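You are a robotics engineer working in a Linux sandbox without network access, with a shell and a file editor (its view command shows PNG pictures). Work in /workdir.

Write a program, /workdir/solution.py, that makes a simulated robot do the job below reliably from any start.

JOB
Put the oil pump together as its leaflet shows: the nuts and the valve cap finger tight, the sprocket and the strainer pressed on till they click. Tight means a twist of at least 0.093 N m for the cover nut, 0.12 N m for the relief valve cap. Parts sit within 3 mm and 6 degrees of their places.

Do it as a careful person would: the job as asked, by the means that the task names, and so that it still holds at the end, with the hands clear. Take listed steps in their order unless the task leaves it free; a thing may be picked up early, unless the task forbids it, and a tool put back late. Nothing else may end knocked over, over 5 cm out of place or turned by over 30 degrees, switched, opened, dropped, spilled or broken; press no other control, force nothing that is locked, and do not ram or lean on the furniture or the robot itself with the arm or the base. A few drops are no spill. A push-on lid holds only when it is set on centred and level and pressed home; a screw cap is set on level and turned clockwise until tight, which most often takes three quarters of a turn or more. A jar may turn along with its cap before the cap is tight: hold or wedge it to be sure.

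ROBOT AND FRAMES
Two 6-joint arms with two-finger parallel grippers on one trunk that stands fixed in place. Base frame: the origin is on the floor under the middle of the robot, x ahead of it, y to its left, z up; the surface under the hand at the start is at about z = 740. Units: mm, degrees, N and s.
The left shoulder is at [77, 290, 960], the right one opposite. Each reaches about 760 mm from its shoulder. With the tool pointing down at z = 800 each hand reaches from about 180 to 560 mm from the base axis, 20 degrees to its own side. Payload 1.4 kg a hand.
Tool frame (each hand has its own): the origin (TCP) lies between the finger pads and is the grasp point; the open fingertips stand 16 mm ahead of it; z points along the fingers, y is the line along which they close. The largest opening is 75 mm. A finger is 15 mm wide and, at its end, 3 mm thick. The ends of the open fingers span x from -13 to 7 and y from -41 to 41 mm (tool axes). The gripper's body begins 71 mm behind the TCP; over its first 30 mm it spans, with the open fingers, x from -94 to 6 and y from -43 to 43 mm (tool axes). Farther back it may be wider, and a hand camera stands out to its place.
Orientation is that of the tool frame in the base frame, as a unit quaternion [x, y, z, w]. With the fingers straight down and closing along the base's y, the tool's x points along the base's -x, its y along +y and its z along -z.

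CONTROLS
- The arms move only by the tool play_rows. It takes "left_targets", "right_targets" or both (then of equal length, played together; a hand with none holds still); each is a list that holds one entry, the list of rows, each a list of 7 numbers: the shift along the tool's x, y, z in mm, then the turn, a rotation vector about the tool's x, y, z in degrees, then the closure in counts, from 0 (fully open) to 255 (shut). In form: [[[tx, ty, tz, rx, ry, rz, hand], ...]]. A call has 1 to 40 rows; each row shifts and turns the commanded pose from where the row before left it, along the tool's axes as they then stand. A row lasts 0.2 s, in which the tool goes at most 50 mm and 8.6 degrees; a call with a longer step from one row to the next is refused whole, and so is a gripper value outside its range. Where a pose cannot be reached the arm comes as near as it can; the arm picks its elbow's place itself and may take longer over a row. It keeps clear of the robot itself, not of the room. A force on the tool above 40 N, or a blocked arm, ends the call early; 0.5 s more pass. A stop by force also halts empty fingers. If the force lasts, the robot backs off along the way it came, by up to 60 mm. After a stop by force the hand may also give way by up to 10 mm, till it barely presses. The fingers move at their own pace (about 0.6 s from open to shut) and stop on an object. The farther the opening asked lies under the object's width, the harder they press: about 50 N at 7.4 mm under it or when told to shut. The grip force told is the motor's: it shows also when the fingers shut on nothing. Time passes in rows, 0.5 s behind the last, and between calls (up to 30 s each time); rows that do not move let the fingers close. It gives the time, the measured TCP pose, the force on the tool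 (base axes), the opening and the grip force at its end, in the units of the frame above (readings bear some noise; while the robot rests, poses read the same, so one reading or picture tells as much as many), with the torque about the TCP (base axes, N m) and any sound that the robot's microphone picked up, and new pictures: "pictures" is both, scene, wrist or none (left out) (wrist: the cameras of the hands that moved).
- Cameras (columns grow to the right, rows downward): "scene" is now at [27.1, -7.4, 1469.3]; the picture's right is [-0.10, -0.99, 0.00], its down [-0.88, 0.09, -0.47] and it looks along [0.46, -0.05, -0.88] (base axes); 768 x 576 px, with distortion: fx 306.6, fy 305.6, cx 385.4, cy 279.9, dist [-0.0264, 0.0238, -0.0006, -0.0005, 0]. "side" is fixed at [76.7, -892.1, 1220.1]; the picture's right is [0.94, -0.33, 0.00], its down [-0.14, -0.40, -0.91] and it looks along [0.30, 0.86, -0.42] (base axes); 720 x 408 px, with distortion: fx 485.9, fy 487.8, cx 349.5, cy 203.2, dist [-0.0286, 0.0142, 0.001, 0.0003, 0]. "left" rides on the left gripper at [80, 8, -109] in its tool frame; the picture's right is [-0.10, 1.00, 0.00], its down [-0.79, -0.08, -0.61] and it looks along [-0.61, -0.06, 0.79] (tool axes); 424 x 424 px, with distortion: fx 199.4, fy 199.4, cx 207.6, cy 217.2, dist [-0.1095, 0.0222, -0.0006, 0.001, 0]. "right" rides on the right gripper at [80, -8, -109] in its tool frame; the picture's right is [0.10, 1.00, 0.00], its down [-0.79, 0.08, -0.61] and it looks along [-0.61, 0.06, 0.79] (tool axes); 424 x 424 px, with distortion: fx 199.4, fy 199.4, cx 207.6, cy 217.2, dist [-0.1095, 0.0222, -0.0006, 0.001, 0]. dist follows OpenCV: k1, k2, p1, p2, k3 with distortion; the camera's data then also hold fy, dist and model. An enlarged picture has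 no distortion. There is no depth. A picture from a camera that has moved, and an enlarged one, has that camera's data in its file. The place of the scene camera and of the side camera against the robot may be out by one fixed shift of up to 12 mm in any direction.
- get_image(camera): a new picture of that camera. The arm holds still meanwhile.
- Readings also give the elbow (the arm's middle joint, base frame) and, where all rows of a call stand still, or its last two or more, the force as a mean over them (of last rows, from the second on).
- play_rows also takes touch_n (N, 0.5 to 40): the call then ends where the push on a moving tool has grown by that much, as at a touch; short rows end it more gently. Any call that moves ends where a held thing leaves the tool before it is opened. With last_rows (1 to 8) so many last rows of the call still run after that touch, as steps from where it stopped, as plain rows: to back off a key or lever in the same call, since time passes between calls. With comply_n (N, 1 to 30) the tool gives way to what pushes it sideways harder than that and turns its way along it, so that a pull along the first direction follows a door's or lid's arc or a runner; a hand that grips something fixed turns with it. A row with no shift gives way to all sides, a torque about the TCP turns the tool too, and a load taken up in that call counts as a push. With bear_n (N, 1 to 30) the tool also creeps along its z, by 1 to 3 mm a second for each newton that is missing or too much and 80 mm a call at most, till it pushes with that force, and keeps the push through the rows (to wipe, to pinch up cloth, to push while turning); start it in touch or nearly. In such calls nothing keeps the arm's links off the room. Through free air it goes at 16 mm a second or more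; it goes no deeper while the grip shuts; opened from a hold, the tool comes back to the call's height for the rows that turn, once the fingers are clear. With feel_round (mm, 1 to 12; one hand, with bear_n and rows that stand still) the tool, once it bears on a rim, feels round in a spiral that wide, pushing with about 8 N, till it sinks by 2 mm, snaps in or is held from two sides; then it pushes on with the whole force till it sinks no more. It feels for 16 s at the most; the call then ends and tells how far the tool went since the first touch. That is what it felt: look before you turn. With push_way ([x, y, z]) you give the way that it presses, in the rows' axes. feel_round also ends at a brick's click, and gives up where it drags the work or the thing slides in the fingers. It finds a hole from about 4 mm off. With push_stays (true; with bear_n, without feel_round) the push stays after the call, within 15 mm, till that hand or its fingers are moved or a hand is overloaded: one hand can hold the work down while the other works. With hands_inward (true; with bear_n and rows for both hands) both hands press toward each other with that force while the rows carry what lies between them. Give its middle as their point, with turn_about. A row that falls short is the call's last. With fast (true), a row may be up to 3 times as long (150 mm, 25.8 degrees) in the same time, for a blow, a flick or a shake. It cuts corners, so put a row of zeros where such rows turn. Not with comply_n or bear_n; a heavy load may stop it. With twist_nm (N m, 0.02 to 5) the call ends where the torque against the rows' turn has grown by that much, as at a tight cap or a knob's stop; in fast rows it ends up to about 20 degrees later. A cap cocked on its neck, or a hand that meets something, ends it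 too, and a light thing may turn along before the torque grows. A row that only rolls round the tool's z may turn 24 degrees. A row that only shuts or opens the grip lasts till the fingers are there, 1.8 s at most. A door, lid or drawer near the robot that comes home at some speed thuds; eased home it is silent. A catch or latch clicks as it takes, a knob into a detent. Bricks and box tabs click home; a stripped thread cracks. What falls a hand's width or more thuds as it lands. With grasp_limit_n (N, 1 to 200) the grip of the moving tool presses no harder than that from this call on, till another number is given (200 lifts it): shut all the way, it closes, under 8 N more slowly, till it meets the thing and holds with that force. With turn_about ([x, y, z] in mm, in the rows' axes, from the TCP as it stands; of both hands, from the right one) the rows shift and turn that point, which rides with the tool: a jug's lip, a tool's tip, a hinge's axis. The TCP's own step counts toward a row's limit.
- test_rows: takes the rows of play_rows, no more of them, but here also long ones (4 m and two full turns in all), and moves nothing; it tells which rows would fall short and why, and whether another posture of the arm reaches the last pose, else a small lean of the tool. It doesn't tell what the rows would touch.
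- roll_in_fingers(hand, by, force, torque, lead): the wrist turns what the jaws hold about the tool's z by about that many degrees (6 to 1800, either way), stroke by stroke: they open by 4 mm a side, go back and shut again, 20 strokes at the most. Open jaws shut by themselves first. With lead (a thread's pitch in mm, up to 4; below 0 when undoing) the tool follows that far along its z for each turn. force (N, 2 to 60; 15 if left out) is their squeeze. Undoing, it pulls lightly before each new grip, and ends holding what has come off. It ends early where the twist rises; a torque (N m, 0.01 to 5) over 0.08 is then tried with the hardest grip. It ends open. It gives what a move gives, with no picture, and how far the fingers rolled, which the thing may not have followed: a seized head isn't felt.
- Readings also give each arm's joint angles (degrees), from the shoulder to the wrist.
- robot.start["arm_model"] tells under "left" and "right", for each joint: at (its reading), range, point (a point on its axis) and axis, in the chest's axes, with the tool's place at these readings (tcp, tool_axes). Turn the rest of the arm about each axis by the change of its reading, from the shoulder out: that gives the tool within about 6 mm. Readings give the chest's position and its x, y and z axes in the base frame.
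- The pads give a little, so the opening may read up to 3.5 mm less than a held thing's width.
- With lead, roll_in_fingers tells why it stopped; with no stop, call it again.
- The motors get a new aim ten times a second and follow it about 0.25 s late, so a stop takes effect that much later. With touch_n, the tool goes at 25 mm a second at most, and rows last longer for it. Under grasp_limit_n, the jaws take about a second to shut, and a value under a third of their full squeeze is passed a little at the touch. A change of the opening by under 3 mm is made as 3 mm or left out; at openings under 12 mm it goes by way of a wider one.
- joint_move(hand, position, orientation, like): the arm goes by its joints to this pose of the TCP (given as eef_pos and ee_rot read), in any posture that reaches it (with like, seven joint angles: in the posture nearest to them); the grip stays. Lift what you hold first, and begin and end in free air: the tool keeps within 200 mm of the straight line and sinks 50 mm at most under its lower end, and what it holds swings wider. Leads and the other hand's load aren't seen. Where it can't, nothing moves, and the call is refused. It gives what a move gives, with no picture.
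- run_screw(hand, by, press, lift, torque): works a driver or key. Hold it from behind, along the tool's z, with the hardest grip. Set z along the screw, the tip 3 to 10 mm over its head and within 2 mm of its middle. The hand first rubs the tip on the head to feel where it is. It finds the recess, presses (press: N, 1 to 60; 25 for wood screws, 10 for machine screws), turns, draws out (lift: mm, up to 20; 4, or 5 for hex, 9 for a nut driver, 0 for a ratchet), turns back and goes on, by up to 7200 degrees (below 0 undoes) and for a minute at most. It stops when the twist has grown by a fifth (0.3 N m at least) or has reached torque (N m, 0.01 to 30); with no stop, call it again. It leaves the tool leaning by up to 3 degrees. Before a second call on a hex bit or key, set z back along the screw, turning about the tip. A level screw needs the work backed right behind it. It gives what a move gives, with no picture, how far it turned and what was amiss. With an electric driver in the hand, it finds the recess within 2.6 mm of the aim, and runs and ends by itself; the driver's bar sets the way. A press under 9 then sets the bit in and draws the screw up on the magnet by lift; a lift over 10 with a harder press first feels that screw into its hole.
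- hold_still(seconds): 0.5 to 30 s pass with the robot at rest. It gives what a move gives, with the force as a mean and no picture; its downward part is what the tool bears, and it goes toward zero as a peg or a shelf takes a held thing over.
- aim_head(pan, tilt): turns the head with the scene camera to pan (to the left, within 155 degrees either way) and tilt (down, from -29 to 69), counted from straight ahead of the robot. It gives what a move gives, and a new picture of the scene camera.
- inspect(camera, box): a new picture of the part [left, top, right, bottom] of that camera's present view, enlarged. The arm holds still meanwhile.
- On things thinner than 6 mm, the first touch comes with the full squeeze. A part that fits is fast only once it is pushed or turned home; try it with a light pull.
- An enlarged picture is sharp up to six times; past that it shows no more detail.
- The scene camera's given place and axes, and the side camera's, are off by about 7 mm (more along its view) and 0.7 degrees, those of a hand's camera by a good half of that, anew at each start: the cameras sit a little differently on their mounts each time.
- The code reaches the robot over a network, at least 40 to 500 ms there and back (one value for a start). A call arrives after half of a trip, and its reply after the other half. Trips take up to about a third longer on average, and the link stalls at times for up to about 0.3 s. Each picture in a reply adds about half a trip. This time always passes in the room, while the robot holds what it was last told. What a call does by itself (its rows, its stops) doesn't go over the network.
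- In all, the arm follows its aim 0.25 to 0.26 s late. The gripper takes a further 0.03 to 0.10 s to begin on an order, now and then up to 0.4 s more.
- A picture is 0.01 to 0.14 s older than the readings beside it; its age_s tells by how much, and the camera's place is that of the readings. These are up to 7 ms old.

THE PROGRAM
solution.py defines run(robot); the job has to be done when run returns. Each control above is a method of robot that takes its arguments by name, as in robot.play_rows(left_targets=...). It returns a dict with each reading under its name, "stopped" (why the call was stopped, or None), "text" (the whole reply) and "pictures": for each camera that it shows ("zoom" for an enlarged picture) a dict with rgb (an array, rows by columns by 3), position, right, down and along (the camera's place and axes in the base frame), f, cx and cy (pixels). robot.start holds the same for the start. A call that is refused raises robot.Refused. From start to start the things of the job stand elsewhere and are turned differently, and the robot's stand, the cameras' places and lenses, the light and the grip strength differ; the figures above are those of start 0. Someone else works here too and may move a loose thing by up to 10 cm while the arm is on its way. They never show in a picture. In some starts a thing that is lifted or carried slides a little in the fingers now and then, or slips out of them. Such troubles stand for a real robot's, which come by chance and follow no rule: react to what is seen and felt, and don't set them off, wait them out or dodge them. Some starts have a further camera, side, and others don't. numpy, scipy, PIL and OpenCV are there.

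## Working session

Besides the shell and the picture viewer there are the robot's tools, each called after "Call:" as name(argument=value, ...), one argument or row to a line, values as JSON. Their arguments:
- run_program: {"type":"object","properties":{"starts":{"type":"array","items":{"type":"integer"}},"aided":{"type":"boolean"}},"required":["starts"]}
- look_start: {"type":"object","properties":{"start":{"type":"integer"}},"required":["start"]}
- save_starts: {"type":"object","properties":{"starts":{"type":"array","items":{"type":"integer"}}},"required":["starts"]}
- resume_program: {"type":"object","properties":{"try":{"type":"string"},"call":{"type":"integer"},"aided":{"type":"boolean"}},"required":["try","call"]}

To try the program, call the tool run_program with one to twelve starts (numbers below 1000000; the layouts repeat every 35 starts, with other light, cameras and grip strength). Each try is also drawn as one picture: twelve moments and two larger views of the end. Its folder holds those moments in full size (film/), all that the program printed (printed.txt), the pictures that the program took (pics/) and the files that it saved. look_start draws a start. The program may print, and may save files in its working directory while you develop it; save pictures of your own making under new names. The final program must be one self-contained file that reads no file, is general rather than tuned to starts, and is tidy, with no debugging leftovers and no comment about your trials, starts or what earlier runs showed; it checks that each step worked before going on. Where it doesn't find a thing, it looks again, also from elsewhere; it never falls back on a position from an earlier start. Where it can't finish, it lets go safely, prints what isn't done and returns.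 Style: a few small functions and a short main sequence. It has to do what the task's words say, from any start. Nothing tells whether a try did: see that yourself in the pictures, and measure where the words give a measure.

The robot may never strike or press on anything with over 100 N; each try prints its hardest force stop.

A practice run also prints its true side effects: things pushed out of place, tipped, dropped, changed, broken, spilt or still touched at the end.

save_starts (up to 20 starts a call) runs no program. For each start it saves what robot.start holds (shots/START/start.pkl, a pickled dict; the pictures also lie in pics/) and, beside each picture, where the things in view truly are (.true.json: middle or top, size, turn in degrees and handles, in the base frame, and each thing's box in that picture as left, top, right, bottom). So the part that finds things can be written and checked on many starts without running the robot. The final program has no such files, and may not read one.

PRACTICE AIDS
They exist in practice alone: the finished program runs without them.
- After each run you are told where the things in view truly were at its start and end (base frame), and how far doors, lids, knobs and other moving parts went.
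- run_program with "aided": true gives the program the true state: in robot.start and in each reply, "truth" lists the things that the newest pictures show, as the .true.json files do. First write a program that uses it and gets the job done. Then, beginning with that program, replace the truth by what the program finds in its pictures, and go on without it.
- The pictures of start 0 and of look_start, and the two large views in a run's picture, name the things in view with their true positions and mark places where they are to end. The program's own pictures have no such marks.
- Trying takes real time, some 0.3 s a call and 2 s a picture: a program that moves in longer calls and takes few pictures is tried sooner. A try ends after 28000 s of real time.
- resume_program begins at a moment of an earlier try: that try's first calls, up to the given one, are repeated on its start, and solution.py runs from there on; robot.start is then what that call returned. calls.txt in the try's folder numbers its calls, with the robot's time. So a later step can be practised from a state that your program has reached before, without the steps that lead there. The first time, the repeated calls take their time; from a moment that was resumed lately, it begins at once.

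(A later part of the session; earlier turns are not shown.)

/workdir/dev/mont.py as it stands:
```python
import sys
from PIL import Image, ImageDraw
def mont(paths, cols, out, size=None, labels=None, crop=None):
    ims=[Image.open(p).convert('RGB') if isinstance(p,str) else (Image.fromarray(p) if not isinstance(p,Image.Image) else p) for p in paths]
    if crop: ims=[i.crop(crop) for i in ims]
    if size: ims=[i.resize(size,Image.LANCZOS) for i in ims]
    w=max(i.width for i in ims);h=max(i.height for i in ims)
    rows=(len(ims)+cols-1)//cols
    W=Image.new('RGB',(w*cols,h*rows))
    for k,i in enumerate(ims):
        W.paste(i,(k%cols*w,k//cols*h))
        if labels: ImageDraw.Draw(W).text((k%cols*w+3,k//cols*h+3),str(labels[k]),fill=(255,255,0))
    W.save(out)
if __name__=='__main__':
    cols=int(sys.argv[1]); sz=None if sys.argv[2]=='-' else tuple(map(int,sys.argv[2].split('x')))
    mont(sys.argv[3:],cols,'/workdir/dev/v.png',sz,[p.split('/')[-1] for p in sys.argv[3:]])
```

Call:
run_program(
  starts=[59,60,63,64,65,67,68,69,61,51,116],
  aided=true,
)

```text
start 59: the program ran to its end; ended at 1629 s after 931 calls; force stops 0; side effects: none; picture: runs/021_start59/film.png
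truly, at the start (base frame, mm): oil pump body middle [473.0, 7.0, 776.0], turned 167.0 degrees; drive gear middle [570.0, 155.0, 782.0], turned -41.0 degrees; idler gear middle [318.0, 150.0, 753.0], turned -20.0 degrees; pump cover middle [414.0, 303.0, 755.0], turned -107.0 degrees; relief plunger middle [324.0, -185.0, 751.0], turned 90.0 degrees; relief spring middle [311.0, -75.0, 754.0], turned -111.0 degrees; cover nut middle [358.0, 148.0, 746.0], turned 143.0 degrees; cover nut middle [463.0, -255.0, 746.0], turned -38.0 degrees; cover nut middle [460.0, -365.0, 746.0], turned 157.0 degrees; drive sprocket middle [306.0, 373.0, 750.0], turned -139.0 degrees; relief valve cap middle [435.0, -139.0, 749.0], turned 27.0 degrees; pickup strainer middle [359.0, -225.0, 757.0], turned 89.0 degrees; gear board middle [537.0, 360.0, 749.0], turned -90.0 degrees; valve board middle [527.0, -220.0, 752.0], turned -90.0 degrees
truly, at the end (base frame, mm): oil pump body middle [473.0, 7.0, 776.0], turned 167.0 degrees; drive gear middle [489.0, 3.0, 798.0], turned -63.0 degrees; idler gear middle [458.0, 11.0, 779.0], turned -75.0 degrees; pump cover middle [474.0, 7.0, 807.0], turned 167.0 degrees; relief plunger middle [382.0, 27.0, 767.0], turned 65.0 degrees; relief spring middle [381.0, 27.0, 792.0], turned 89.0 degrees; cover nut middle [428.0, 17.0, 806.0], turned -174.0 degrees; cover nut middle [512.0, -32.0, 806.0], turned -41.0 degrees; cover nut middle [525.0, 26.0, 806.0], turned -151.0 degrees; drive sprocket middle [489.0, 3.0, 833.0], turned -138.0 degrees; relief valve cap middle [382.0, 28.0, 816.0], turned 87.0 degrees; pickup strainer middle [563.0, -13.0, 806.0], turned 155.0 degrees; brake pad box right front ear middle [-74.0, -517.0, 741.0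], turned to -0.0 degrees (shut 90.0, open 0.0); brake pad box inner wall middle [-26.0, -630.0, 741.0], turned to 0.0 degrees (shut 90.0, open 0.0); brake pad box wall top middle [-51.0, -630.0, 741.0], turned to -0.0 degrees (shut 90.0, open 0.0); brake pad box front wall middle [-76.0, -630.0, 741.0], turned to -0.0 degrees (shut 90.0, open 0.0)
truly, parts that move: brake pad box inner wall turns from 90 (shut) to 0 (open) degrees: 0 at the start, 0 to 0 on the way, 0 at the end; brake pad box wall top turns from 90 (shut) to 0 (open) degrees: -0 at the start, -0 to -0 on the way, -0 at the end; brake pad box front wall turns from 90 (shut) to 0 (open) degrees: -0 at the start, -0 to -0 on the way, -0 at the end; brake pad box right side turns from 90 (shut) to 0 (open) degrees: 0 at the start, 0 to 0 on the way, 0 at the end; brake pad box right front ear turns from 90 (shut) to 0 (open) degrees: -0 at the start, -0 to -0 on the way, -0 at the end
The oil pump is assembled.
MB 309 cpu 80 calls 726 looks 195

start 60: the program ran to its end; ended at 1309 s after 712 calls; force stops 0; side effects: none; picture: runs/021_start60/film.png
truly, at the start (base frame, mm): oil pump body middle [384.0, -61.0, 776.0], turned -174.0 degrees; drive gear middle [578.0, 253.0, 782.0], turned -177.0 degrees; idler gear middle [517.0, 195.0, 753.0], turned 78.0 degrees; pump cover middle [324.0, 179.0, 755.0], turned -67.0 degrees; relief plunger middle [539.0, -381.0, 751.0], turned -119.0 degrees; relief spring middle [543.0, -71.0, 754.0], turned 30.0 degrees; cover nut middle [658.0, -290.0, 746.0], turned -147.0 degrees; cover nut middle [631.0, -252.0, 746.0], turned 166.0 degrees; cover nut middle [333.0, -247.0, 746.0], turned 161.0 degrees; drive sprocket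 middle [396.0, 457.0, 750.0], turned 123.0 degrees; relief valve cap middle [391.0, -423.0, 749.0], turned 63.0 degrees; pickup strainer middle [367.0, -354.0, 757.0], turned -74.0 degrees; valve board middle [477.0, -270.0, 752.0], turned -90.0 degrees; gear board middle [461.0, 320.0, 749.0], turned -91.0 degrees
truly, at the end (base frame, mm): oil pump body middle [384.0, -61.0, 776.0], turned -174.0 degrees; drive gear middle [400.0, -60.0, 798.0], turned 136.0 degrees; idler gear middle [368.0, -63.0, 779.0], turned 78.0 degrees; pump cover middle [384.0, -61.0, 807.0], turned -174.0 degrees; relief plunger middle [290.0, -71.0, 767.0], turned -64.0 degrees; relief spring middle [291.0, -72.0, 792.0], turned 92.0 degrees; cover nut middle [426.0, -26.0, 806.0], turned -95.0 degrees; cover nut middle [433.0, -86.0, 806.0], turned -165.0 degrees; cover nut middle [337.0, -66.0, 806.0], turned 135.0 degrees; drive sprocket middle [400.0, -60.0, 833.0], turned 92.0 degrees; relief valve cap middle [290.0, -71.0, 816.0], turned 124.0 degrees; pickup strainer middle [475.0, -51.0, 806.0], turned -160.0 degrees; gear board middle [461.0, 320.0, 749.0], turned -91.0 degrees; valve board middle [477.0, -270.0, 752.0], turned -90.0 degrees; brake pad box right front ear middle [-123.0, -567.0, 741.0], turned to -0.0 degrees (shut 90.0, open 0.0)
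truly, parts that move: brake pad box right front ear turns from 90 (shut) to 0 (open) degrees: -0 at the start, -0 to -0 on the way, -0 at the end; brake pad box inner wall turns from 90 (shut) to 0 (open) degrees: 0 at the start, 0 to 0 on the way, 0 at the end; brake pad box wall top turns from 90 (shut) to 0 (open) degrees: -0 at the start, -0 to -0 on the way, -0 at the end; brake pad box front wall turns from 90 (shut) to 0 (open) degrees: -0 at the start, -0 to -0 on the way, -0 at the end
The oil pump is assembled.
MB 314 cpu 68 calls 537 looks 165

start 63: the program ran to its end; ended at 1598 s after 940 calls; force stops 0; side effects: none; picture: runs/021_start63/film.png
truly, at the start (base frame, mm): oil pump body middle [491.0, -49.0, 776.0], turned -93.0 degrees; drive gear middle [437.0, 193.0, 782.0], turned 67.0 degrees; idler gear middle [385.0, 110.0, 753.0], turned 71.0 degrees; pump cover middle [337.0, -57.0, 755.0], turned -91.0 degrees; relief plunger middle [622.0, -183.0, 751.0], turned -121.0 degrees; relief spring middle [600.0, -238.0, 754.0], turned -26.0 degrees; cover nut middle [412.0, -507.0, 746.0], turned 80.0 degrees; cover nut middle [406.0, -413.0, 746.0], turned -98.0 degrees; cover nut middle [603.0, -330.0, 746.0], turned -92.0 degrees; drive sprocket middle [387.0, 324.0, 750.0], turned 8.0 degrees; relief valve cap middle [310.0, -305.0, 749.0], turned 96.0 degrees; pickup strainer middle [577.0, -425.0, 774.0], turned -110.0 degrees; valve board middle [527.0, -347.0, 752.0], turned -86.0 degrees; gear board middle [537.0, 260.0, 749.0], turned -90.0 degrees; oil pump leaflet middle [734.0, 74.0, 873.0], turned -79.0 degrees
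truly, at the end (base frame, mm): oil pump body middle [491.0, -49.0, 776.0], turned -93.0 degrees; drive gear middle [492.0, -32.0, 798.0], turned 13.0 degrees; idler gear middle [490.0, -65.0, 779.0], turned 96.0 degrees; pump cover middle [491.0, -48.0, 807.0], turned -93.0 degrees; relief plunger middle [487.0, -143.0, 767.0], turned -97.0 degrees; relief spring middle [486.0, -142.0, 792.0], turned -18.0 degrees; cover nut middle [463.0, -1.0, 806.0], turned 149.0 degrees; cover nut middle [523.0, -4.0, 806.0], turned 31.0 degrees; cover nut middle [489.0, -96.0, 806.0], turned -42.0 degrees; drive sprocket middle [492.0, -32.0, 833.0], turned -96.0 degrees; relief valve cap middle [486.0, -143.0, 816.0], turned -122.0 degrees; pickup strainer middle [495.0, 43.0, 806.0], turned -56.0 degrees; brake pad box right front ear middle [-74.0, -617.0, 741.0], turned to -0.0 degrees (shut 90.0, open 0.0)
truly, parts that move: brake pad box right front ear turns from 90 (shut) to 0 (open) degrees: -0 at the start, -0 to -0 on the way, -0 at the end; brake pad box inner wall turns from 90 (shut) to 0 (open) degrees: 0 at the start, 0 to 0 on the way, 0 at the end; brake pad box right side turns from 90 (shut) to 0 (open) degrees: 0 at the start, 0 to 0 on the way, 0 at the end; brake pad box wall top turns from 90 (shut) to 0 (open) degrees: -0 at the start, -0 to -0 on the way, -0 at the end; brake pad box front wall turns from 90 (shut) to 0 (open) degrees: -0 at the start, -0 to -0 on the way, -0 at the end
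The oil pump is assembled.
MB 311 cpu 77 calls 731 looks 199

start 64: the program ran to its end; ended at 1757 s after 823 calls; force stops 0; side effects: none; picture: runs/021_start64/film.png
truly, at the start (base frame, mm): oil pump body middle [452.0, -24.0, 776.0], turned -85.0 degrees; drive gear middle [591.0, 295.0, 782.0], turned -141.0 degrees; idler gear middle [406.0, 334.0, 753.0], turned 1.0 degrees; pump cover middle [347.0, 208.0, 755.0], turned -106.0 degrees; relief plunger middle [550.0, -150.0, 751.0], turned 176.0 degrees; relief spring middle [343.0, -384.0, 754.0], turned 112.0 degrees; cover nut middle [339.0, -97.0, 746.0], turned -134.0 degrees; cover nut middle [293.0, 53.0, 746.0], turned 115.0 degrees; cover nut middle [380.0, -369.0, 746.0], turned -142.0 degrees; drive sprocket middle [434.0, 413.0, 750.0], turned -70.0 degrees; relief valve cap middle [332.0, -153.0, 749.0], turned 10.0 degrees; pickup strainer middle [350.0, -294.0, 757.0], turned 138.0 degrees; valve board middle [477.0, -320.0, 752.0], turned -90.0 degrees; gear board middle [487.0, 260.0, 749.0], turned -90.0 degrees
truly, at the end (base frame, mm): oil pump body middle [452.0, -24.0, 776.0], turned -85.0 degrees; drive gear middle [450.0, -9.0, 798.0], turned -170.0 degrees; idler gear middle [453.0, -40.0, 779.0], turned -23.0 degrees; pump cover middle [452.0, -24.0, 807.0], turned -85.0 degrees; relief plunger middle [460.0, -117.0, 767.0], turned 4.0 degrees; relief spring middle [459.0, -117.0, 792.0], turned -70.0 degrees; cover nut middle [456.0, -71.0, 806.0], turned -95.0 degrees; cover nut middle [478.0, 24.0, 806.0], turned 89.0 degrees; cover nut middle [418.0, 19.0, 806.0], turned -27.0 degrees; drive sprocket middle [450.0, -9.0, 833.0],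 turned -100.0 degrees; relief valve cap middle [460.0, -118.0, 816.0], turned -17.0 degrees; pickup strainer middle [444.0, 67.0, 806.0], turned -165.0 degrees; valve board middle [477.0, -320.0, 752.0], turned -90.0 degrees
Attempt 1 at the nut: the pump body is not seen.
Attempt 2 at the nut: the right arm did not arrive: it was held up.
The oil pump is assembled.
MB 330 cpu 102 calls 629 looks 172

start 65: the program ran to its end; ended at 1436 s after 769 calls; force stops 0; side effects: none; picture: runs/021_start65/film.png
truly, at the start (base frame, mm): oil pump body middle [411.0, -63.0, 776.0], turned 85.0 degrees; drive gear middle [637.0, 304.0, 782.0], turned 168.0 degrees; idler gear middle [560.0, 203.0, 753.0], turned -117.0 degrees; pump cover middle [327.0, 175.0, 755.0], turned -116.0 degrees; relief plunger middle [523.0, -57.0, 751.0], turned 76.0 degrees; relief spring middle [582.0, -396.0, 754.0], turned -90.0 degrees; cover nut middle [399.0, -392.0, 746.0], turned -3.0 degrees; cover nut middle [289.0, -164.0, 746.0], turned -57.0 degrees; cover nut middle [270.0, -478.0, 746.0], turned -173.0 degrees; drive sprocket middle [414.0, 297.0, 750.0], turned 54.0 degrees; relief valve cap middle [561.0, -293.0, 749.0], turned -135.0 degrees; pickup strainer middle [565.0, -187.0, 757.0], turned 34.0 degrees; gear board middle [487.0, 210.0, 749.0], turned -90.0 degrees; valve board middle [505.0, -384.0, 752.0], turned -96.0 degrees
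truly, at the end (base frame, mm): oil pump body middle [411.0, -63.0, 776.0], turned 85.0 degrees; drive gear middle [410.0, -79.0, 798.0], turned 122.0 degrees; idler gear middle [413.0, -47.0, 779.0], turned -153.0 degrees; pump cover middle [412.0, -64.0, 807.0], turned 85.0 degrees; relief plunger middle [420.0, 30.0, 767.0], turned 82.0 degrees; relief spring middle [419.0, 30.0, 792.0], turned -24.0 degrees; cover nut middle [377.0, -106.0, 806.0], turned 2.0 degrees; cover nut middle [415.0, -16.0, 806.0], turned 26.0 degrees; cover nut middle [437.0, -112.0, 806.0], turned -63.0 degrees; drive sprocket middle [410.0, -79.0, 833.0], turned -51.0 degrees; relief valve cap middle [419.0, 31.0, 816.0], turned 125.0 degrees; pickup strainer middle [403.0, -155.0, 806.0], turned 103.0 degrees; valve board middle [504.0, -384.0, 752.0], turned -96.0 degrees
truly, parts that move: brake pad box right front ear turns from 90 (shut) to 0 (open) degrees: -0 at the start, -0 to -0 on the way, -0 at the end
Attempt 1 at the valve cap: the right arm did not arrive: stopped in row 10 (right hand): the held thing left the tool; the commanded pose is now the measured one.
The oil pump is assembled.
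MB 332 cpu 121 calls 576 looks 171

start 67: the program ran to its end; ended at 1457 s after 783 calls; force stops 0; side effects: none; picture: runs/021_start67/film.png
truly, at the start (base frame, mm): oil pump body middle [460.0, 36.0, 776.0], turned -90.0 degrees; drive gear middle [330.0, 81.0, 782.0], turned -81.0 degrees; idler gear middle [558.0, 147.0, 753.0], turned -86.0 degrees; pump cover middle [320.0, 289.0, 755.0], turned -77.0 degrees; relief plunger middle [356.0, -135.0, 751.0], turned -44.0 degrees; relief spring middle [584.0, -11.0, 754.0], turned 168.0 degrees; cover nut middle [606.0, -286.0, 746.0], turned -83.0 degrees; cover nut middle [331.0, -51.0, 746.0], turned 133.0 degrees; cover nut middle [560.0, -125.0, 746.0], turned 16.0 degrees; drive sprocket middle [362.0, 407.0, 750.0], turned 53.0 degrees; relief valve cap middle [482.0, -321.0, 749.0], turned -54.0 degrees; pickup strainer middle [390.0, -452.0, 757.0], turned -103.0 degrees; valve board middle [455.0, -239.0, 752.0], turned -107.0 degrees; gear board middle [487.0, 310.0, 749.0], turned -90.0 degrees
truly, at the end (base frame, mm): oil pump body middle [460.0, 36.0, 776.0], turned -90.0 degrees; drive gear middle [461.0, 52.0, 798.0], turned 101.0 degrees; idler gear middle [461.0, 20.0, 779.0], turned -124.0 degrees; pump cover middle [461.0, 36.0, 807.0], turned -90.0 degrees; relief plunger middle [461.0, -57.0, 767.0], turned -70.0 degrees; relief spring middle [461.0, -57.0, 792.0], turned 155.0 degrees; cover nut middle [430.0, 82.0, 806.0], turned -23.0 degrees; cover nut middle [461.0, -11.0, 806.0], turned -169.0 degrees; cover nut middle [490.0, 82.0, 806.0], turned 32.0 degrees; drive sprocket middle [461.0, 52.0, 833.0], turned -155.0 degrees; relief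 valve cap middle [461.0, -58.0, 816.0], turned 9.0 degrees; pickup strainer middle [460.0, 128.0, 806.0], turned -164.0 degrees; valve board middle [455.0, -239.0, 752.0], turned -107.0 degrees; gear board middle [487.0, 310.0, 749.0], turned -90.0 degrees; brake pad box right front ear middle [-124.0, -567.0, 741.0], turned to -0.0 degrees (shut 90.0, open 0.0)
truly, parts that move: brake pad box right front ear turns from 90 (shut) to 0 (open) degrees: -0 at the start, -0 to -0 on the way, -0 at the end; brake pad box inner wall turns from 90 (shut) to 0 (open) degrees: 0 at the start, 0 to 0 on the way, 0 at the end; brake pad box wall top turns from 90 (shut) to 0 (open) degrees: -0 at the start, -0 to -0 on the way, -0 at the end; brake pad box front wall turns from 90 (shut) to 0 (open) degrees: -0 at the start, -0 to -0 on the way, -0 at the end
The oil pump is assembled.
MB 309 cpu 77 calls 599 looks 174

start 68: the program ran to its end; ended at 1829 s after 890 calls; force stops 1, the hardest at 40 N; side effects: none; picture: runs/021_start68/film.png
truly, at the start (base frame, mm): oil pump body middle [350.0, 1.0, 776.0], turned 176.0 degrees; drive gear middle [629.0, 364.0, 782.0], turned 6.0 degrees; idler gear middle [543.0, 58.0, 753.0], turned -53.0 degrees; pump cover middle [355.0, 273.0, 755.0], turned -34.0 degrees; relief plunger middle [454.0, -372.0, 751.0], turned -47.0 degrees; relief spring middle [552.0, -99.0, 754.0], turned 63.0 degrees; cover nut middle [344.0, -141.0, 746.0], turned 30.0 degrees; cover nut middle [391.0, -100.0, 746.0], turned -99.0 degrees; cover nut middle [407.0, -208.0, 746.0], turned -139.0 degrees; drive sprocket middle [274.0, 127.0, 750.0], turned -106.0 degrees; relief valve cap middle [292.0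, -261.0, 749.0], turned -48.0 degrees; pickup strainer middle [566.0, -45.0, 757.0], turned -7.0 degrees; gear board middle [487.0, 360.0, 749.0], turned -90.0 degrees; valve board middle [477.0, -220.0, 752.0], turned -90.0 degrees
truly, at the end (base frame, mm): oil pump body middle [350.0, 1.0, 776.0], turned 176.0 degrees; drive gear middle [344.0, 7.0, 793.0], turned -100.0 degrees; idler gear middle [553.0, 52.0, 753.0], turned -55.0 degrees; pump cover middle [355.0, 273.0, 755.0], turned -34.0 degrees; relief plunger middle [454.0, -372.0, 751.0], turned -47.0 degrees; relief spring middle [552.0, -99.0, 754.0], turned 63.0 degrees; cover nut middle [344.0, -141.0, 746.0], turned 30.0 degrees; cover nut middle [391.0, -100.0, 746.0], turned -99.0 degrees; cover nut middle [407.0, -208.0, 746.0], turned -139.0 degrees; drive sprocket middle [274.0, 127.0, 750.0], turned -106.0 degrees; relief valve cap middle [292.0, -261.0, 749.0], turned -48.0 degrees; pickup strainer middle [566.0, -45.0, 757.0], turned -7.0 degrees; brake pad box right front ear middle [-124.0, -517.0, 741.0], turned to -0.0 degrees (shut 90.0, open 0.0); gear board middle [487.0, 360.0, 749.0], turned -90.0 degrees; brake pad box inner wall middle [-76.0, -630.0, 741.0], turned to 0.0 degrees (shut 90.0, open 0.0); valve board middle [477.0, -220.0, 752.0], turned -90.0 degrees
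truly, parts that move: brake pad box right front ear turns from 90 (shut) to 0 (open) degrees: -0 at the start, -0 to -0 on the way, -0 at the end; brake pad box inner wall turns from 90 (shut) to 0 (open) degrees: 0 at the start, 0 to 0 on the way, 0 at the end; brake pad box wall top turns from 90 (shut) to 0 (open) degrees: -0 at the start, -0 to -0 on the way, -0 at the end; brake pad box front wall turns from 90 (shut) to 0 (open) degrees: -0 at the start, -0 to -0 on the way, -0 at the end; brake pad box right side turns from 90 (shut) to 0 (open) degrees: 0 at the start, 0 to 0 on the way, 0 at the end
Attempt 1 at the idler gear: the idler gear is not seen in the hand.
Attempt 2 at the idler gear: the idler gear does not go into its place.
Attempt 3 at the idler gear: the idler gear does not go into its place.
Attempt 4 at the idler gear: the idler gear does not go into its place.
Attempt 5 at the idler gear: the idler gear does not go into its place.
Attempt 6 at the idler gear: the idler gear does not go into its place.
Attempt 7 at the idler gear: the idler gear does not go into its place.
Attempt 8 at the idler gear: the idler gear does not go into its place.
Not done: idler gear, cover, nut, nut, nut, plunger, spring, valve cap, sprocket, strainer.
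MB 256 cpu 247 calls 624 looks 172

start 69: the program ran to its end; ended at 1386 s after 726 calls; force stops 0; side effects: none; picture: runs/021_start69/film.png
truly, at the start (base frame, mm): oil pump body middle [393.0, 6.0, 776.0], turned -91.0 degrees; drive gear middle [568.0, 178.0, 782.0], turned 18.0 degrees; idler gear middle [401.0, 397.0, 753.0], turned -164.0 degrees; pump cover middle [286.0, 311.0, 755.0], turned 58.0 degrees; relief plunger middle [564.0, 61.0, 751.0], turned -99.0 degrees; relief spring middle [254.0, -306.0, 754.0], turned 25.0 degrees; cover nut middle [433.0, -190.0, 746.0], turned 60.0 degrees; cover nut middle [296.0, -128.0, 746.0], turned -157.0 degrees; cover nut middle [257.0, 21.0, 746.0], turned -47.0 degrees; drive sprocket middle [570.0, 405.0, 750.0], turned -5.0 degrees; relief valve cap middle [548.0, -37.0, 749.0], turned 27.0 degrees; pickup strainer middle [448.0, -321.0, 757.0], turned 114.0 degrees; gear board middle [487.0, 310.0, 749.0], turned -90.0 degrees; valve board middle [546.0, -294.0, 752.0], turned -118.0 degrees
truly, at the end (base frame, mm): oil pump body middle [393.0, 6.0, 776.0], turned -91.0 degrees; drive gear middle [393.0, 22.0, 798.0], turned -10.0 degrees; idler gear middle [392.0, -10.0, 779.0], turned 121.0 degrees; pump cover middle [393.0, 6.0, 807.0], turned -91.0 degrees; relief plunger middle [392.0, -87.0, 767.0], turned -135.0 degrees; relief spring middle [392.0, -87.0, 792.0], turned -143.0 degrees; cover nut middle [363.0, 53.0, 806.0], turned 100.0 degrees; cover nut middle [423.0, 52.0, 806.0], turned -39.0 degrees; cover nut middle [392.0, -41.0, 806.0], turned 1.0 degrees; drive sprocket middle [393.0, 22.0, 833.0], turned -61.0 degrees; relief valve cap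 middle [391.0, -88.0, 816.0], turned 69.0 degrees; pickup strainer middle [394.0, 98.0, 806.0], turned -89.0 degrees; gear board middle [487.0, 310.0, 749.0], turned -90.0 degrees; brake pad box right front ear middle [-124.0, -567.0, 741.0], turned to -0.0 degrees (shut 90.0, open 0.0)
truly, parts that move: brake pad box right front ear turns from 90 (shut) to 0 (open) degrees: -0 at the start, -0 to -0 on the way, -0 at the end; brake pad box inner wall turns from 90 (shut) to 0 (open) degrees: 0 at the start, 0 to 0 on the way, 0 at the end; brake pad box wall top turns from 90 (shut) to 0 (open) degrees: -0 at the start, -0 to -0 on the way, -0 at the end; brake pad box front wall turns from 90 (shut) to 0 (open) degrees: -0 at the start, -0 to -0 on the way, -0 at the end
The oil pump is assembled.
MB 316 cpu 72 calls 551 looks 165

start 61: the program ran to its end; ended at 3377 s after 1351 calls; force stops 0; side effects: none; picture: runs/021_start61/film.png
truly, at the start (base frame, mm): oil pump body middle [348.0, -318.0, 776.0], turned -47.0 degrees; drive gear middle [413.0, -89.0, 782.0], turned -10.0 degrees; idler gear middle [412.0, -203.0, 753.0], turned 35.0 degrees; pump cover middle [553.0, -56.0, 755.0], turned -103.0 degrees; relief plunger middle [253.0, -425.0, 751.0], turned -92.0 degrees; relief spring middle [167.0, -776.0, 754.0], turned -128.0 degrees; cover nut middle [209.0, -475.0, 746.0], turned 49.0 degrees; cover nut middle [61.0, -729.0, 746.0], turned 86.0 degrees; drive sprocket middle [486.0, -453.0, 750.0], turned -80.0 degrees; relief valve cap middle [95.0, -484.0, 749.0], turned 128.0 degrees; pickup strainer middle [298.0, -464.0, 757.0], turned 124.0 degrees; valve board middle [182.0, -634.0, 752.0], turned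 -135.0 degrees; oil pump leaflet middle [538.0, -653.0, 873.0], turned -137.0 degrees; gear board middle [599.0, -231.0, 749.0], turned -135.0 degrees
truly, at the end (base frame, mm): oil pump body middle [348.0, -318.0, 776.0], turned -47.0 degrees; drive gear middle [338.0, -306.0, 798.0], turned -38.0 degrees; idler gear middle [359.0, -330.0, 779.0], turned 12.0 degrees; pump cover middle [349.0, -318.0, 807.0], turned -47.0 degrees; relief plunger middle [412.0, -387.0, 767.0], turned -103.0 degrees; relief spring middle [412.0, -386.0, 792.0], turned -68.0 degrees; cover nut middle [380.0, -352.0, 806.0], turned 20.0 degrees; cover nut middle [339.0, -264.0, 806.0], turned -65.0 degrees; cover nut middle [295.0, -305.0, 806.0], turned 173.0 degrees; drive sprocket middle [338.0, -306.0, 833.0], turned -68.0 degrees; relief valve cap middle [412.0, -387.0, 816.0], turned -17.0 degrees; pickup strainer middle [286.0, -251.0, 806.0], turned 174.0 degrees; valve board middle [182.0, -634.0, 752.0], turned -135.0 degrees
Attempt 1 at the nut: the nut is not where it was.
Attempt 1 at the nut: the nut is not found.
Attempt 2 at the nut: the nut is not found.
Attempt 3 at the nut: the nut is not found.
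Attempt 4 at the nut: the nut is not found.
Attempt 5 at the nut: the nut is not found.
Attempt 6 at the nut: the nut is not found.
Attempt 7 at the nut: the nut is not found.
The oil pump is assembled.
MB 306 cpu 283 calls 857 looks 388

start 51: the program ran to its end; ended at 544 s after 260 calls; force stops 0; side effects: none; picture: runs/021_start51/film.png
truly, at the start (base frame, mm): oil pump body middle [514.0, -159.0, 776.0], turned -4.0 degrees; drive gear middle [521.0, -19.0, 782.0], turned -15.0 degrees; idler gear middle [723.0, 96.0, 753.0], turned 5.0 degrees; pump cover middle [475.0, 242.0, 755.0], turned -31.0 degrees; relief plunger middle [508.0, -482.0, 751.0], turned 165.0 degrees; relief spring middle [704.0, -167.0, 754.0], turned -102.0 degrees; cover nut middle [639.0, -61.0, 746.0], turned -9.0 degrees; cover nut middle [732.0, -287.0, 746.0], turned -127.0 degrees; cover nut middle [492.0, -304.0, 746.0], turned 171.0 degrees; drive sprocket middle [429.0, 25.0, 750.0], turned 2.0 degrees; relief valve cap middle [570.0, -356.0, 749.0], turned -45.0 degrees; pickup strainer middle [408.0, -343.0, 757.0], turned -126.0 degrees; brake pad box right front ear middle [26.0, -667.0, 741.0], turned to -0.0 degrees (shut 90.0, open 0.0); brake pad box inner wall middle [74.0, -780.0, 741.0], turned to 0.0 degrees (shut 90.0, open 0.0); gear board middle [637.0, 210.0, 749.0], turned -90.0 degrees; brake pad box wall top middle [49.0, -780.0, 741.0], turned to -0.0 degrees (shut 90.0, open 0.0)
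truly, at the end (base frame, mm): oil pump body middle [514.0, -159.0, 776.0], turned -4.0 degrees; drive gear middle [498.0, -158.0, 798.0], turned -29.0 degrees; idler gear middle [723.0, 96.0, 753.0], turned 5.0 degrees; pump cover middle [475.0, 242.0, 755.0], turned -31.0 degrees; relief plunger middle [508.0, -482.0, 751.0], turned 165.0 degrees; relief spring middle [704.0, -167.0, 754.0], turned -102.0 degrees; cover nut middle [639.0, -61.0, 746.0], turned -9.0 degrees; cover nut middle [732.0, -287.0, 746.0], turned -127.0 degrees; cover nut middle [492.0, -304.0, 746.0], turned 171.0 degrees; drive sprocket middle [429.0, 25.0, 750.0], turned 2.0 degrees; relief valve cap middle [570.0, -356.0, 749.0], turned -45.0 degrees; pickup strainer middle [408.0, -343.0, 757.0], turned -126.0 degrees; brake pad box right front ear middle [26.0, -667.0, 741.0], turned to -0.0 degrees (shut 90.0, open 0.0)
truly, parts that move: brake pad box right front ear turns from 90 (shut) to 0 (open) degrees: -0 at the start, -0 to -0 on the way, -0 at the end; brake pad box inner wall turns from 90 (shut) to 0 (open) degrees: 0 at the start, 0 to 0 on the way, 0 at the end; brake pad box wall top turns from 90 (shut) to 0 (open) degrees: -0 at the start, -0 to -0 on the way, -0 at the end; brake pad box right side turns from 90 (shut) to 0 (open) degrees: 0 at the start, 0 to 0 on the way, 0 at the end
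Attempt 1 at the idler gear: no way was found to bring the idler gear to its place.
Attempt 2 at the idler gear: no way was found to bring the idler gear to its place.
Attempt 3 at the idler gear: no way was found to bring the idler gear to its place.
Attempt 4 at the idler gear: no way was found to bring the idler gear to its place.
Attempt 5 at the idler gear: no way was found to bring the idler gear to its place.
Attempt 6 at the idler gear: no way was found to bring the idler gear to its place.
Attempt 7 at the idler gear: no way was found to bring the idler gear to its place.
Attempt 8 at the idler gear: no way was found to bring the idler gear to its place.
Not done: idler gear, cover, nut, nut, nut, plunger, spring, valve cap, sprocket, strainer.
MB 233 cpu 168 calls 125 looks 41

start 116: the program ran to its end; ended at 2218 s after 1054 calls; force stops 0; side effects: none; picture: runs/021_start116/film.png
truly, at the start (base frame, mm): oil pump body middle [543.0, 48.0, 776.0], turned 91.0 degrees; drive gear middle [741.0, 294.0, 782.0], turned -156.0 degrees; idler gear middle [477.0, 435.0, 759.0], turned 106.0 degrees; pump cover middle [382.0, 166.0, 755.0], turned 95.0 degrees; relief plunger middle [390.0, 59.0, 751.0], turned 16.0 degrees; relief spring middle [391.0, -369.0, 754.0], turned -140.0 degrees; cover nut middle [375.0, -79.0, 746.0], turned 50.0 degrees; cover nut middle [489.0, -343.0, 746.0], turned 64.0 degrees; cover nut middle [361.0, -289.0, 746.0], turned -126.0 degrees; drive sprocket middle [583.0, 487.0, 759.0], turned 11.0 degrees; relief valve cap middle [429.0, -60.0, 749.0], turned 81.0 degrees; pickup strainer middle [476.0, -442.0, 757.0], turned 77.0 degrees; valve board middle [577.0, -270.0, 752.0], turned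 -90.0 degrees; gear board middle [559.0, 347.0, 749.0], turned -84.0 degrees; brake pad box right front ear middle [-24.0, -567.0, 741.0], turned to -0.0 degrees (shut 90.0, open 0.0)
truly, at the end (base frame, mm): oil pump body middle [543.0, 48.0, 776.0], turned 91.0 degrees; drive gear middle [544.0, 32.0, 798.0], turned 162.0 degrees; idler gear middle [543.0, 64.0, 779.0], turned 41.0 degrees; pump cover middle [544.0, 47.0, 807.0], turned 91.0 degrees; relief plunger middle [541.0, 142.0, 767.0], turned 33.0 degrees; relief spring middle [541.0, 142.0, 792.0], turned -164.0 degrees; cover nut middle [542.0, 95.0, 806.0], turned 93.0 degrees; cover nut middle [574.0, 3.0, 806.0], turned 83.0 degrees; cover nut middle [514.0, 1.0, 806.0], turned -155.0 degrees; drive sprocket middle [544.0, 32.0, 833.0], turned -39.0 degrees; relief valve cap middle [541.0, 142.0, 816.0], turned 143.0 degrees; pickup strainer middle [545.0, -44.0, 806.0], turned 156.0 degrees; brake pad box right front ear middle [-24.0, -567.0, 741.0], turned to -0.0 degrees (shut 90.0, open 0.0); brake pad box inner wall middle [24.0, -680.0, 741.0], turned to 0.0 degrees (shut 90.0, open 0.0); brake pad box wall top middle [-1.0, -680.0, 741.0], turned to -0.0 degrees (shut 90.0, open 0.0); brake pad box right side middle [-121.0, -567.0, 741.0], turned to 0.0 degrees (shut 90.0, open 0.0)
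truly, parts that move: brake pad box right front ear turns from 90 (shut) to 0 (open) degrees: -0 at the start, -0 to -0 on the way, -0 at the end; brake pad box inner wall turns from 90 (shut) to 0 (open) degrees: 0 at the start, 0 to 0 on the way, 0 at the end; brake pad box wall top turns from 90 (shut) to 0 (open) degrees: -0 at the start, -0 to -0 on the way, -0 at the end; brake pad box front wall turns from 90 (shut) to 0 (open) degrees: -0 at the start, -0 to -0 on the way, -0 at the end; brake pad box right side turns from 90 (shut) to 0 (open) degrees: 0 at the start, 0 to 0 on the way, 0 at the end
Attempt 1 at the valve cap: the valve cap is not where it was.
The oil pump is assembled.
MB 317 cpu 93 calls 822 looks 210
```

```bash
cd /workdir/dev; export OPENBLAS_NUM_THREADS=1; python3 lg.py t 021 68 50 150 | sed 's/np.float64//g' | cut -c1-185
```

```text
50 r prepare/park/travel [ 174.8 -396.9 1013.3] F [-0.1  0.   0.5] Mz -0.02 w 75.0  
51 >> drive gear t 144.1
52 l overlook/move/travel [601.5 361.1 891.6] F [-1.   0.6  0.4] Mz 0.03 w 75.0  
53 LOOK examine [('drive gear', (1.1), '[ 0.  0.  0. -0.  0.  0.]'), ('gear board', 0.95, '[ 4.  -2.5  0.  -0.  -0.  -0.1]')]
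54   recognised drive gear 1.10 [635.6 366.6 739.7] tilt 0 low 739.7
55   moved by [ 4.1 -1.1 -0.1] True
57 plan drive gear left final=True grip 65 tilt 0>0 cost 6.4 lean 37>37 q [ 6. 56. 64. 28. -1. -1.] [-37.  26. 111.  16.  20.  29.] 0.0s
58 l fetch/take/open_to [603.3 361.3 891.7] F [-1.   0.2 -0.1] Mz -0.02 w 21.9  
59 l hover/move/travel [635.3 366.6 845.2] F [-4.7 -0.5  0. ] Mz 0.0 w 21.9  
60 LOOK spot [('drive gear', 0.65, '[-0.3  2.1  1.1  0.1 -0.   0.5]')]
61 l approach/slide/slide [637.  368.3 833.6] err [ 1.7 -0.3  1.6] F [-0.3 -0.5  0.2] Mz 0.0 w 21.9  
62 l approach/slide/slide [633.9 368.7 823.8] err [-1.3  0.1  1.8] F [-0.9  0.6  0.8] Mz 0.0 w 21.9  
63 l approach/slide/slide [633.  368.7 809.2] err [-2.3 -0.  -4.9] F [-0.5 -0.9  0.8] Mz -0.03 w 21.9  
64 l close_in/slide/slide [635.6 368.9 812.3] err [1.2 0.2 0. ] F [-1.4  0.   0.3] Mz -0.03 w 21.9  
65 l take/clasp/open_to [636.2 368.9 812.4] F [-2.3 -0.6 -0.8] Mz 0.0 w 11.2  
66 l rise/slide/slide [625.6 367.1 819.7] err [-10.6  -1.7 -22.7] F [-0.8 -0.7 -2.9] Mz -0.01 w 11.0  
67 LOOK regard [('drive gear', 0.6, '[ 1.  -0.1 -0.9  0.2 -0.1  0. ]')]
68 l hover/move/travel [367.2   3.3 873.3] F [ 0.7 -0.1 -1.9] Mz 0.01 w 11.0  
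69 LOOK regard [('drive gear', 0.64, '[ 0.8 -4.1 -3.9 -0.4 -0.1 -0. ]')]
70 LOOK sight_body [('oil pump body', 0.6, '[-0.7 -1.4  0.6 -0.4  0.  -0. ]')]
71 l approach/slide/slide [370.6  -0.8 867.1] err [-0.3  0.6  0.4] F [-1.5  1.5 -1.9] Mz 0.06 w 11.0  
72 l approach/slide/slide [371.2  -1.1 862.6] err [0.3 0.3 0.9] F [-0.3  0.5 -2.2] Mz 0.02 w 11.0  
73 LOOK regard [('drive gear', 0.66, '[ 0.7 -3.1 -2.9 -0.   0.1  0. ]')]
74 LOOK sight_body [('oil pump body', 0.57, '[-0.4 -0.8  0.4 -0.5  0.   0.1]')]
75 l approach/slide/slide [371.2  -0.4 856.6] err [ 0.1  0.  -0.1] F [ 1.1  0.  -1.7] Mz 0.01 w 11.0  
76 l feed/slide/slide [370.2  -0.2 851. ] err [-1.   0.2  0.3] F [-0.1  0.6 -1.9] Mz 0.0 w 11.0  
77 l feed/slide/slide [371.   -0.4 845.3] err [-0.2  0.   0.3] F [ 0.9  0.2 -1.4] Mz 0.03 w 11.0  
78 l feed/slide/slide [371.6  -0.4 839.3] err [0.5 0.1 0. ] F [-0.4  0.6 -1.3] Mz 0.02 w 11.0  
79 l feed/slide/slide [371.8  -0.2 833.9] err [0.7 0.3 0.6] F [ 0.2 -0.5 -1.8] Mz 0.0 w 11.0  
80 l feed/slide/slide [371.2  -1.6 826.6] err [-0.6 -1.4  2.7] F [-2.4  0.8  1.5] Mz -0.04 w 11.0  
81 l feed/slide/slide [371.6  -0.9 826.8] err [0.4 0.6 5.1] F [-0.6  0.9  3.6] Mz 0.02 w 11.0  
82 l feed/slide/slide [372.   -1.3 826.7] err [ 0.4 -0.4  5. ] F [-2.1  3.1  8.3] Mz 0.03 w 11.0  
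83   fed [ 1.2 -1.8  5. ] over 6: at [-17.    2.8  15.7] tilt 1.2 yaw 110 F [-2.1, 3.1, 8.3] Mz 0.03 w 11.0 lag 7.8  
84 l ount/put_in/release/ease [372.   -1.  827.2] F [-1.4 -0.1 -0.7] Mz 0.04 w 11.0  
85 l put_in/release/open_to [371.8  -1.  826.7] F [-0.8  0.5  1. ] Mz -0.01 w 22.1  
86 l rise/slide/slide [370.6   0.  852.6] err [-1.2  1.  -4.1] F [-0.5 -0.3 -0.4] Mz -0.02 w 22.1  
87 LOOK sight_body [('oil pump body', 0.59, '[-0.4  0.2  0.4 -0.1  0.  -0.1]')]
88 LOOK settle [('drive gear', 0.69, '[ 0.2 -0.2  0.2  0.2 -0.1  0. ]')]
89   seen 0.69 high 0.2 [-16.3  -0.   16.4  -0.1   0.3 110.5]
90 >> idler gear t 194.1
91 l overlook/move/travel [524.   59.  832.5] F [-1.2  1.5  0.1] Mz 0.02 w 22.1  
92 l examine/overlook/open_to [523.5  58.6 830. ] F [-3.7  4.6  1. ] Mz -0.03 w 74.6  
93 LOOK examine [('idler gear', (1.26), '[ 0. -0.  0.  0. -0. -0.]'), ('relief spring', 0.0, '[0. 0. 0. 0. 0. 0.]'), ('pickup strainer', 0.27, '[ 0.6 -0.2  0.   0.  -0.  -0. ]')]
94   recognised idler gear 1.26 [548.4  58.4 739.5] tilt 0 low 739.5
95   moved by [ 0.4 -2.1 -0.5] True
97 plan idler gear left final=True grip 13 tilt 0>0 cost 3.3 lean 24>24 q [-26.  64.  56.  41.   1.   4.] [-47.  30. 107.  25. -10. -22.] 0.0s
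98 l fetch/take/open_to [524.   58.7 830.9] F [-0.2  0.6 -0.2] Mz 0.01 w 48.5  
99 l hover/move/travel [548.2  58.6 793.8] F [-0.9  0.5  0.6] Mz -0.02 w 48.5  
100 LOOK spot [('idler gear', 0.52, '[2.5 1.5 1.5 0.1 0.  0.7]')]
101 l approach/slide/slide [551.1  58.9 779.9] err [ 0.2 -1.1  0.6] F [ 1.9 -1.4  0. ] Mz -0.01 w 48.5  
102 l approach/slide/slide [551.7  59.2 768.9] err [ 0.8 -0.8 -0.5] F [0.2 0.2 1.1] Mz 0.0 w 48.5  
103 l approach/slide/slide [550.9  60.  762.7] err [-0.   0.1  1.4] F [-0.2 -0.6  1. ] Mz 0.03 w 48.5  
104 l take/clasp/open_to [550.5  60.2 761.7] F [ 0.1 -0.3  1.2] Mz -0.01 w 36.6  
105 l rise/slide/slide [543.3  64.2 774.6] err [ -7.3   3.9 -17.1] F [ 1.  -1.5 -2. ] Mz -0.03 w 36.6  
106 LOOK regard [('idler gear', 0.56, '[ 2.4 -1.8 -2.4  0.6 -0.  -0. ]')]
107 l hover/move/travel [352.8  -7.6 858.9] F [-1.   1.  10.8] Mz 0.03 w 36.6  
108 LOOK regard [('idler gear', 0.61, '[ 3.1 -1.6 -2.3  0.4 -0.3  0.2]')]
109 LOOK sight_body [('oil pump body', 0.69, '[-0.9  0.2 -0.2  0.2  0.3 -0. ]')]
110 l approach/slide/slide [354.   -7.6 856.3] err [ 16.7 -11.5  30.7] F [-4.7  2.7 20.3] Mz 0.1 w 36.6  
111 l approach/slide/slide [353.1  -8.7 845.3] err [ 15.7 -12.7  24.7] F [-7.6  5.7 31.8] Mz 0.14 w 38.1  
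112 LOOK regard [('idler gear', 0.16, '[ 4.5 -3.3  0.9 -0.2 -0.9 -0.2]'), ('idler gear', 0.18, '[ 5.6 -3.4  2.4 -3.2 -8.8 -0.6]')]
113 PRINT Attempt 1 at the idler gear: the idler gear is not seen in the hand.
114 l fill/clear_hands/ease [355.1 -13.4 853.1] F [-3.1  2.5  3.4] Mz -0.03 w 38.1  
115 l rise/slide/slide [354.8 -12.  855.6] err [-0.3  1.4 -7.5] F [ 0.   0.3 -0.7] Mz -0.01 w 37.1  
116 l hover/move/travel [546.8  62.6 789.5] F [ 0.8  0.8 -0.6] Mz -0.04 w 37.1  
117 l approach/slide/slide [549.6  60.9 775.7] err [-0.8  0.5 -0.7] F [-1.   0.  -1.1] Mz 0.0 w 37.1  
118 l approach/slide/slide [550.4  60.4 767.7] err [ 0.   0.  -0.7] F [-2.5  0.1 -0.3] Mz 0.03 w 37.1  
119 l feed/slide/slide [551.9  59.6 762.9] err [ 1.5 -0.9  1.2] F [-0.2 -0.9 -1.5] Mz -0.03 w 37.1  
120 l feed/slide/slide [552.   59.3 761. ] err [ 1.6 -1.1  4.1] F [ 0.9 -0.6  1.6] Mz -0.04 w 37.1  
121 l feed/slide/slide [552.3  59.6 760.5] err [ 1.9 -0.8  5.5] F [ 0.3 -0.6  1.9] Mz -0.01 w 37.0  
122 l feed/slide/slide [552.4  59.9 761.1] err [ 2.  -0.5  0.6] F [ 4.6 -2.3  2.8] Mz -0.03 w 37.0  
123 l feed/slide/slide [552.2  59.3 760.4] err [ 1.8 -1.1 -0.7] F [-1.   0.   0.8] Mz -0.04 w 37.0  
124 l feed/slide/slide [552.2  59.7 760.8] err [ 1.8 -0.7  0.4] F [ 1.2 -0.6  0.5] Mz 0.0 w 37.0  
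125 l feed/slide/slide [551.8  60.  760.4] err [ 1.4 -0.4 -0.4] F [ 2.3 -2.1  2.3] Mz 0.0 w 37.0  
126 l feed/slide/slide [551.   59.7 760.2] err [ 0.6 -0.7  5.8] F [-0.9  0.2  3.3] Mz 0.01 w 37.0  
127 l ds/set_down/release/ease [551.7  60.4 760.2] F [-5.6  1.7  0.4] Mz 0.04 w 37.0  
128 l set_down/release/open_to [550.9  59.5 759.9] F [ 1.8  0.1 -0.3] Mz 0.05 w 48.0  
129 l set_down/slide/slide [548.5  61.1 783.6] err [-2.7  1.2 -6.2] F [-0.3 -0.5 -0.6] Mz -0.03 w 48.0  
130 l fill/clear_hands/open_to [549.3  61.5 785. ] F [ 1.6 -1.4 -1.2] Mz 0.0 w 57.9  
131 l rise/slide/slide [549.   60.2 813.4] err [-0.4 -1.4 -1.6] F [ 0.   0.  -1.5] Mz -0.01 w 57.9  
132 l survey/park/travel [ 169.4  402.9 1012.6] F [0.4 0.  0.3] Mz 0.04 w 57.9  
133 l prepare/survey/survey [  72.   455.2 1011. ] F [ 0.3 -0.3 -1.6] Mz 0.0 w 57.9  
134 r prepare/survey/survey [  84.4 -445.  1011.3] F [ 0.1  0.9 -0.3] Mz 0.01 w 75.0  
136 l survey/park/travel [ 168.4  403.7 1012.4] F [-0.2  0.6  0.5] Mz -0.05 w 57.9  
137 r survey/park/travel [ 174.6 -397.6 1013.4] F [ 0.3 -0.4  0.7] Mz 0.0 w 75.0  
139 survey 11 parts ['strainer 74']
140 >> idler gear t 277.2
141 l overlook/move/travel [556.3  84.8 811.9] F [-0.4  0.3  0.4] Mz 0.01 w 57.9  
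142 l examine/overlook/open_to [557.9  83.6 812.8] F [-3.4  0.4 -0.4] Mz -0.01 w 75.0  
143 LOOK examine [('idler gear', (1.34), '[ 0. -0.  0.  0. -0. -0.]'), ('relief spring', 0.0, '[ 0.  0. -0. -0.  0. -0.]'), ('pickup strainer', 0.0, '[ 0. -0.  0.  0. -0.  0.]')]
144   recognised idler gear 1.34 [552.   59.4 739.1] tilt 0 low 739.1
145   moved by [ 2.4 -1.6 -0.9] True
147 plan idler gear left final=True grip 13 tilt 0>0 cost 3.4 lean 24>24 q [-26.  65.  55.  41.   1.   3.] [-47.  30. 107.  25. -10. -22.] 0.0s
148 l fetch/take/open_to [558.2  83.1 811. ] F [ 0.7 -0.4 -0.3] Mz 0.01 w 49.0  
149 l hover/move/travel [553.3  59.3 794.4] F [-0.9  0.2 -0.2] Mz 0.01 w 49.0  
```

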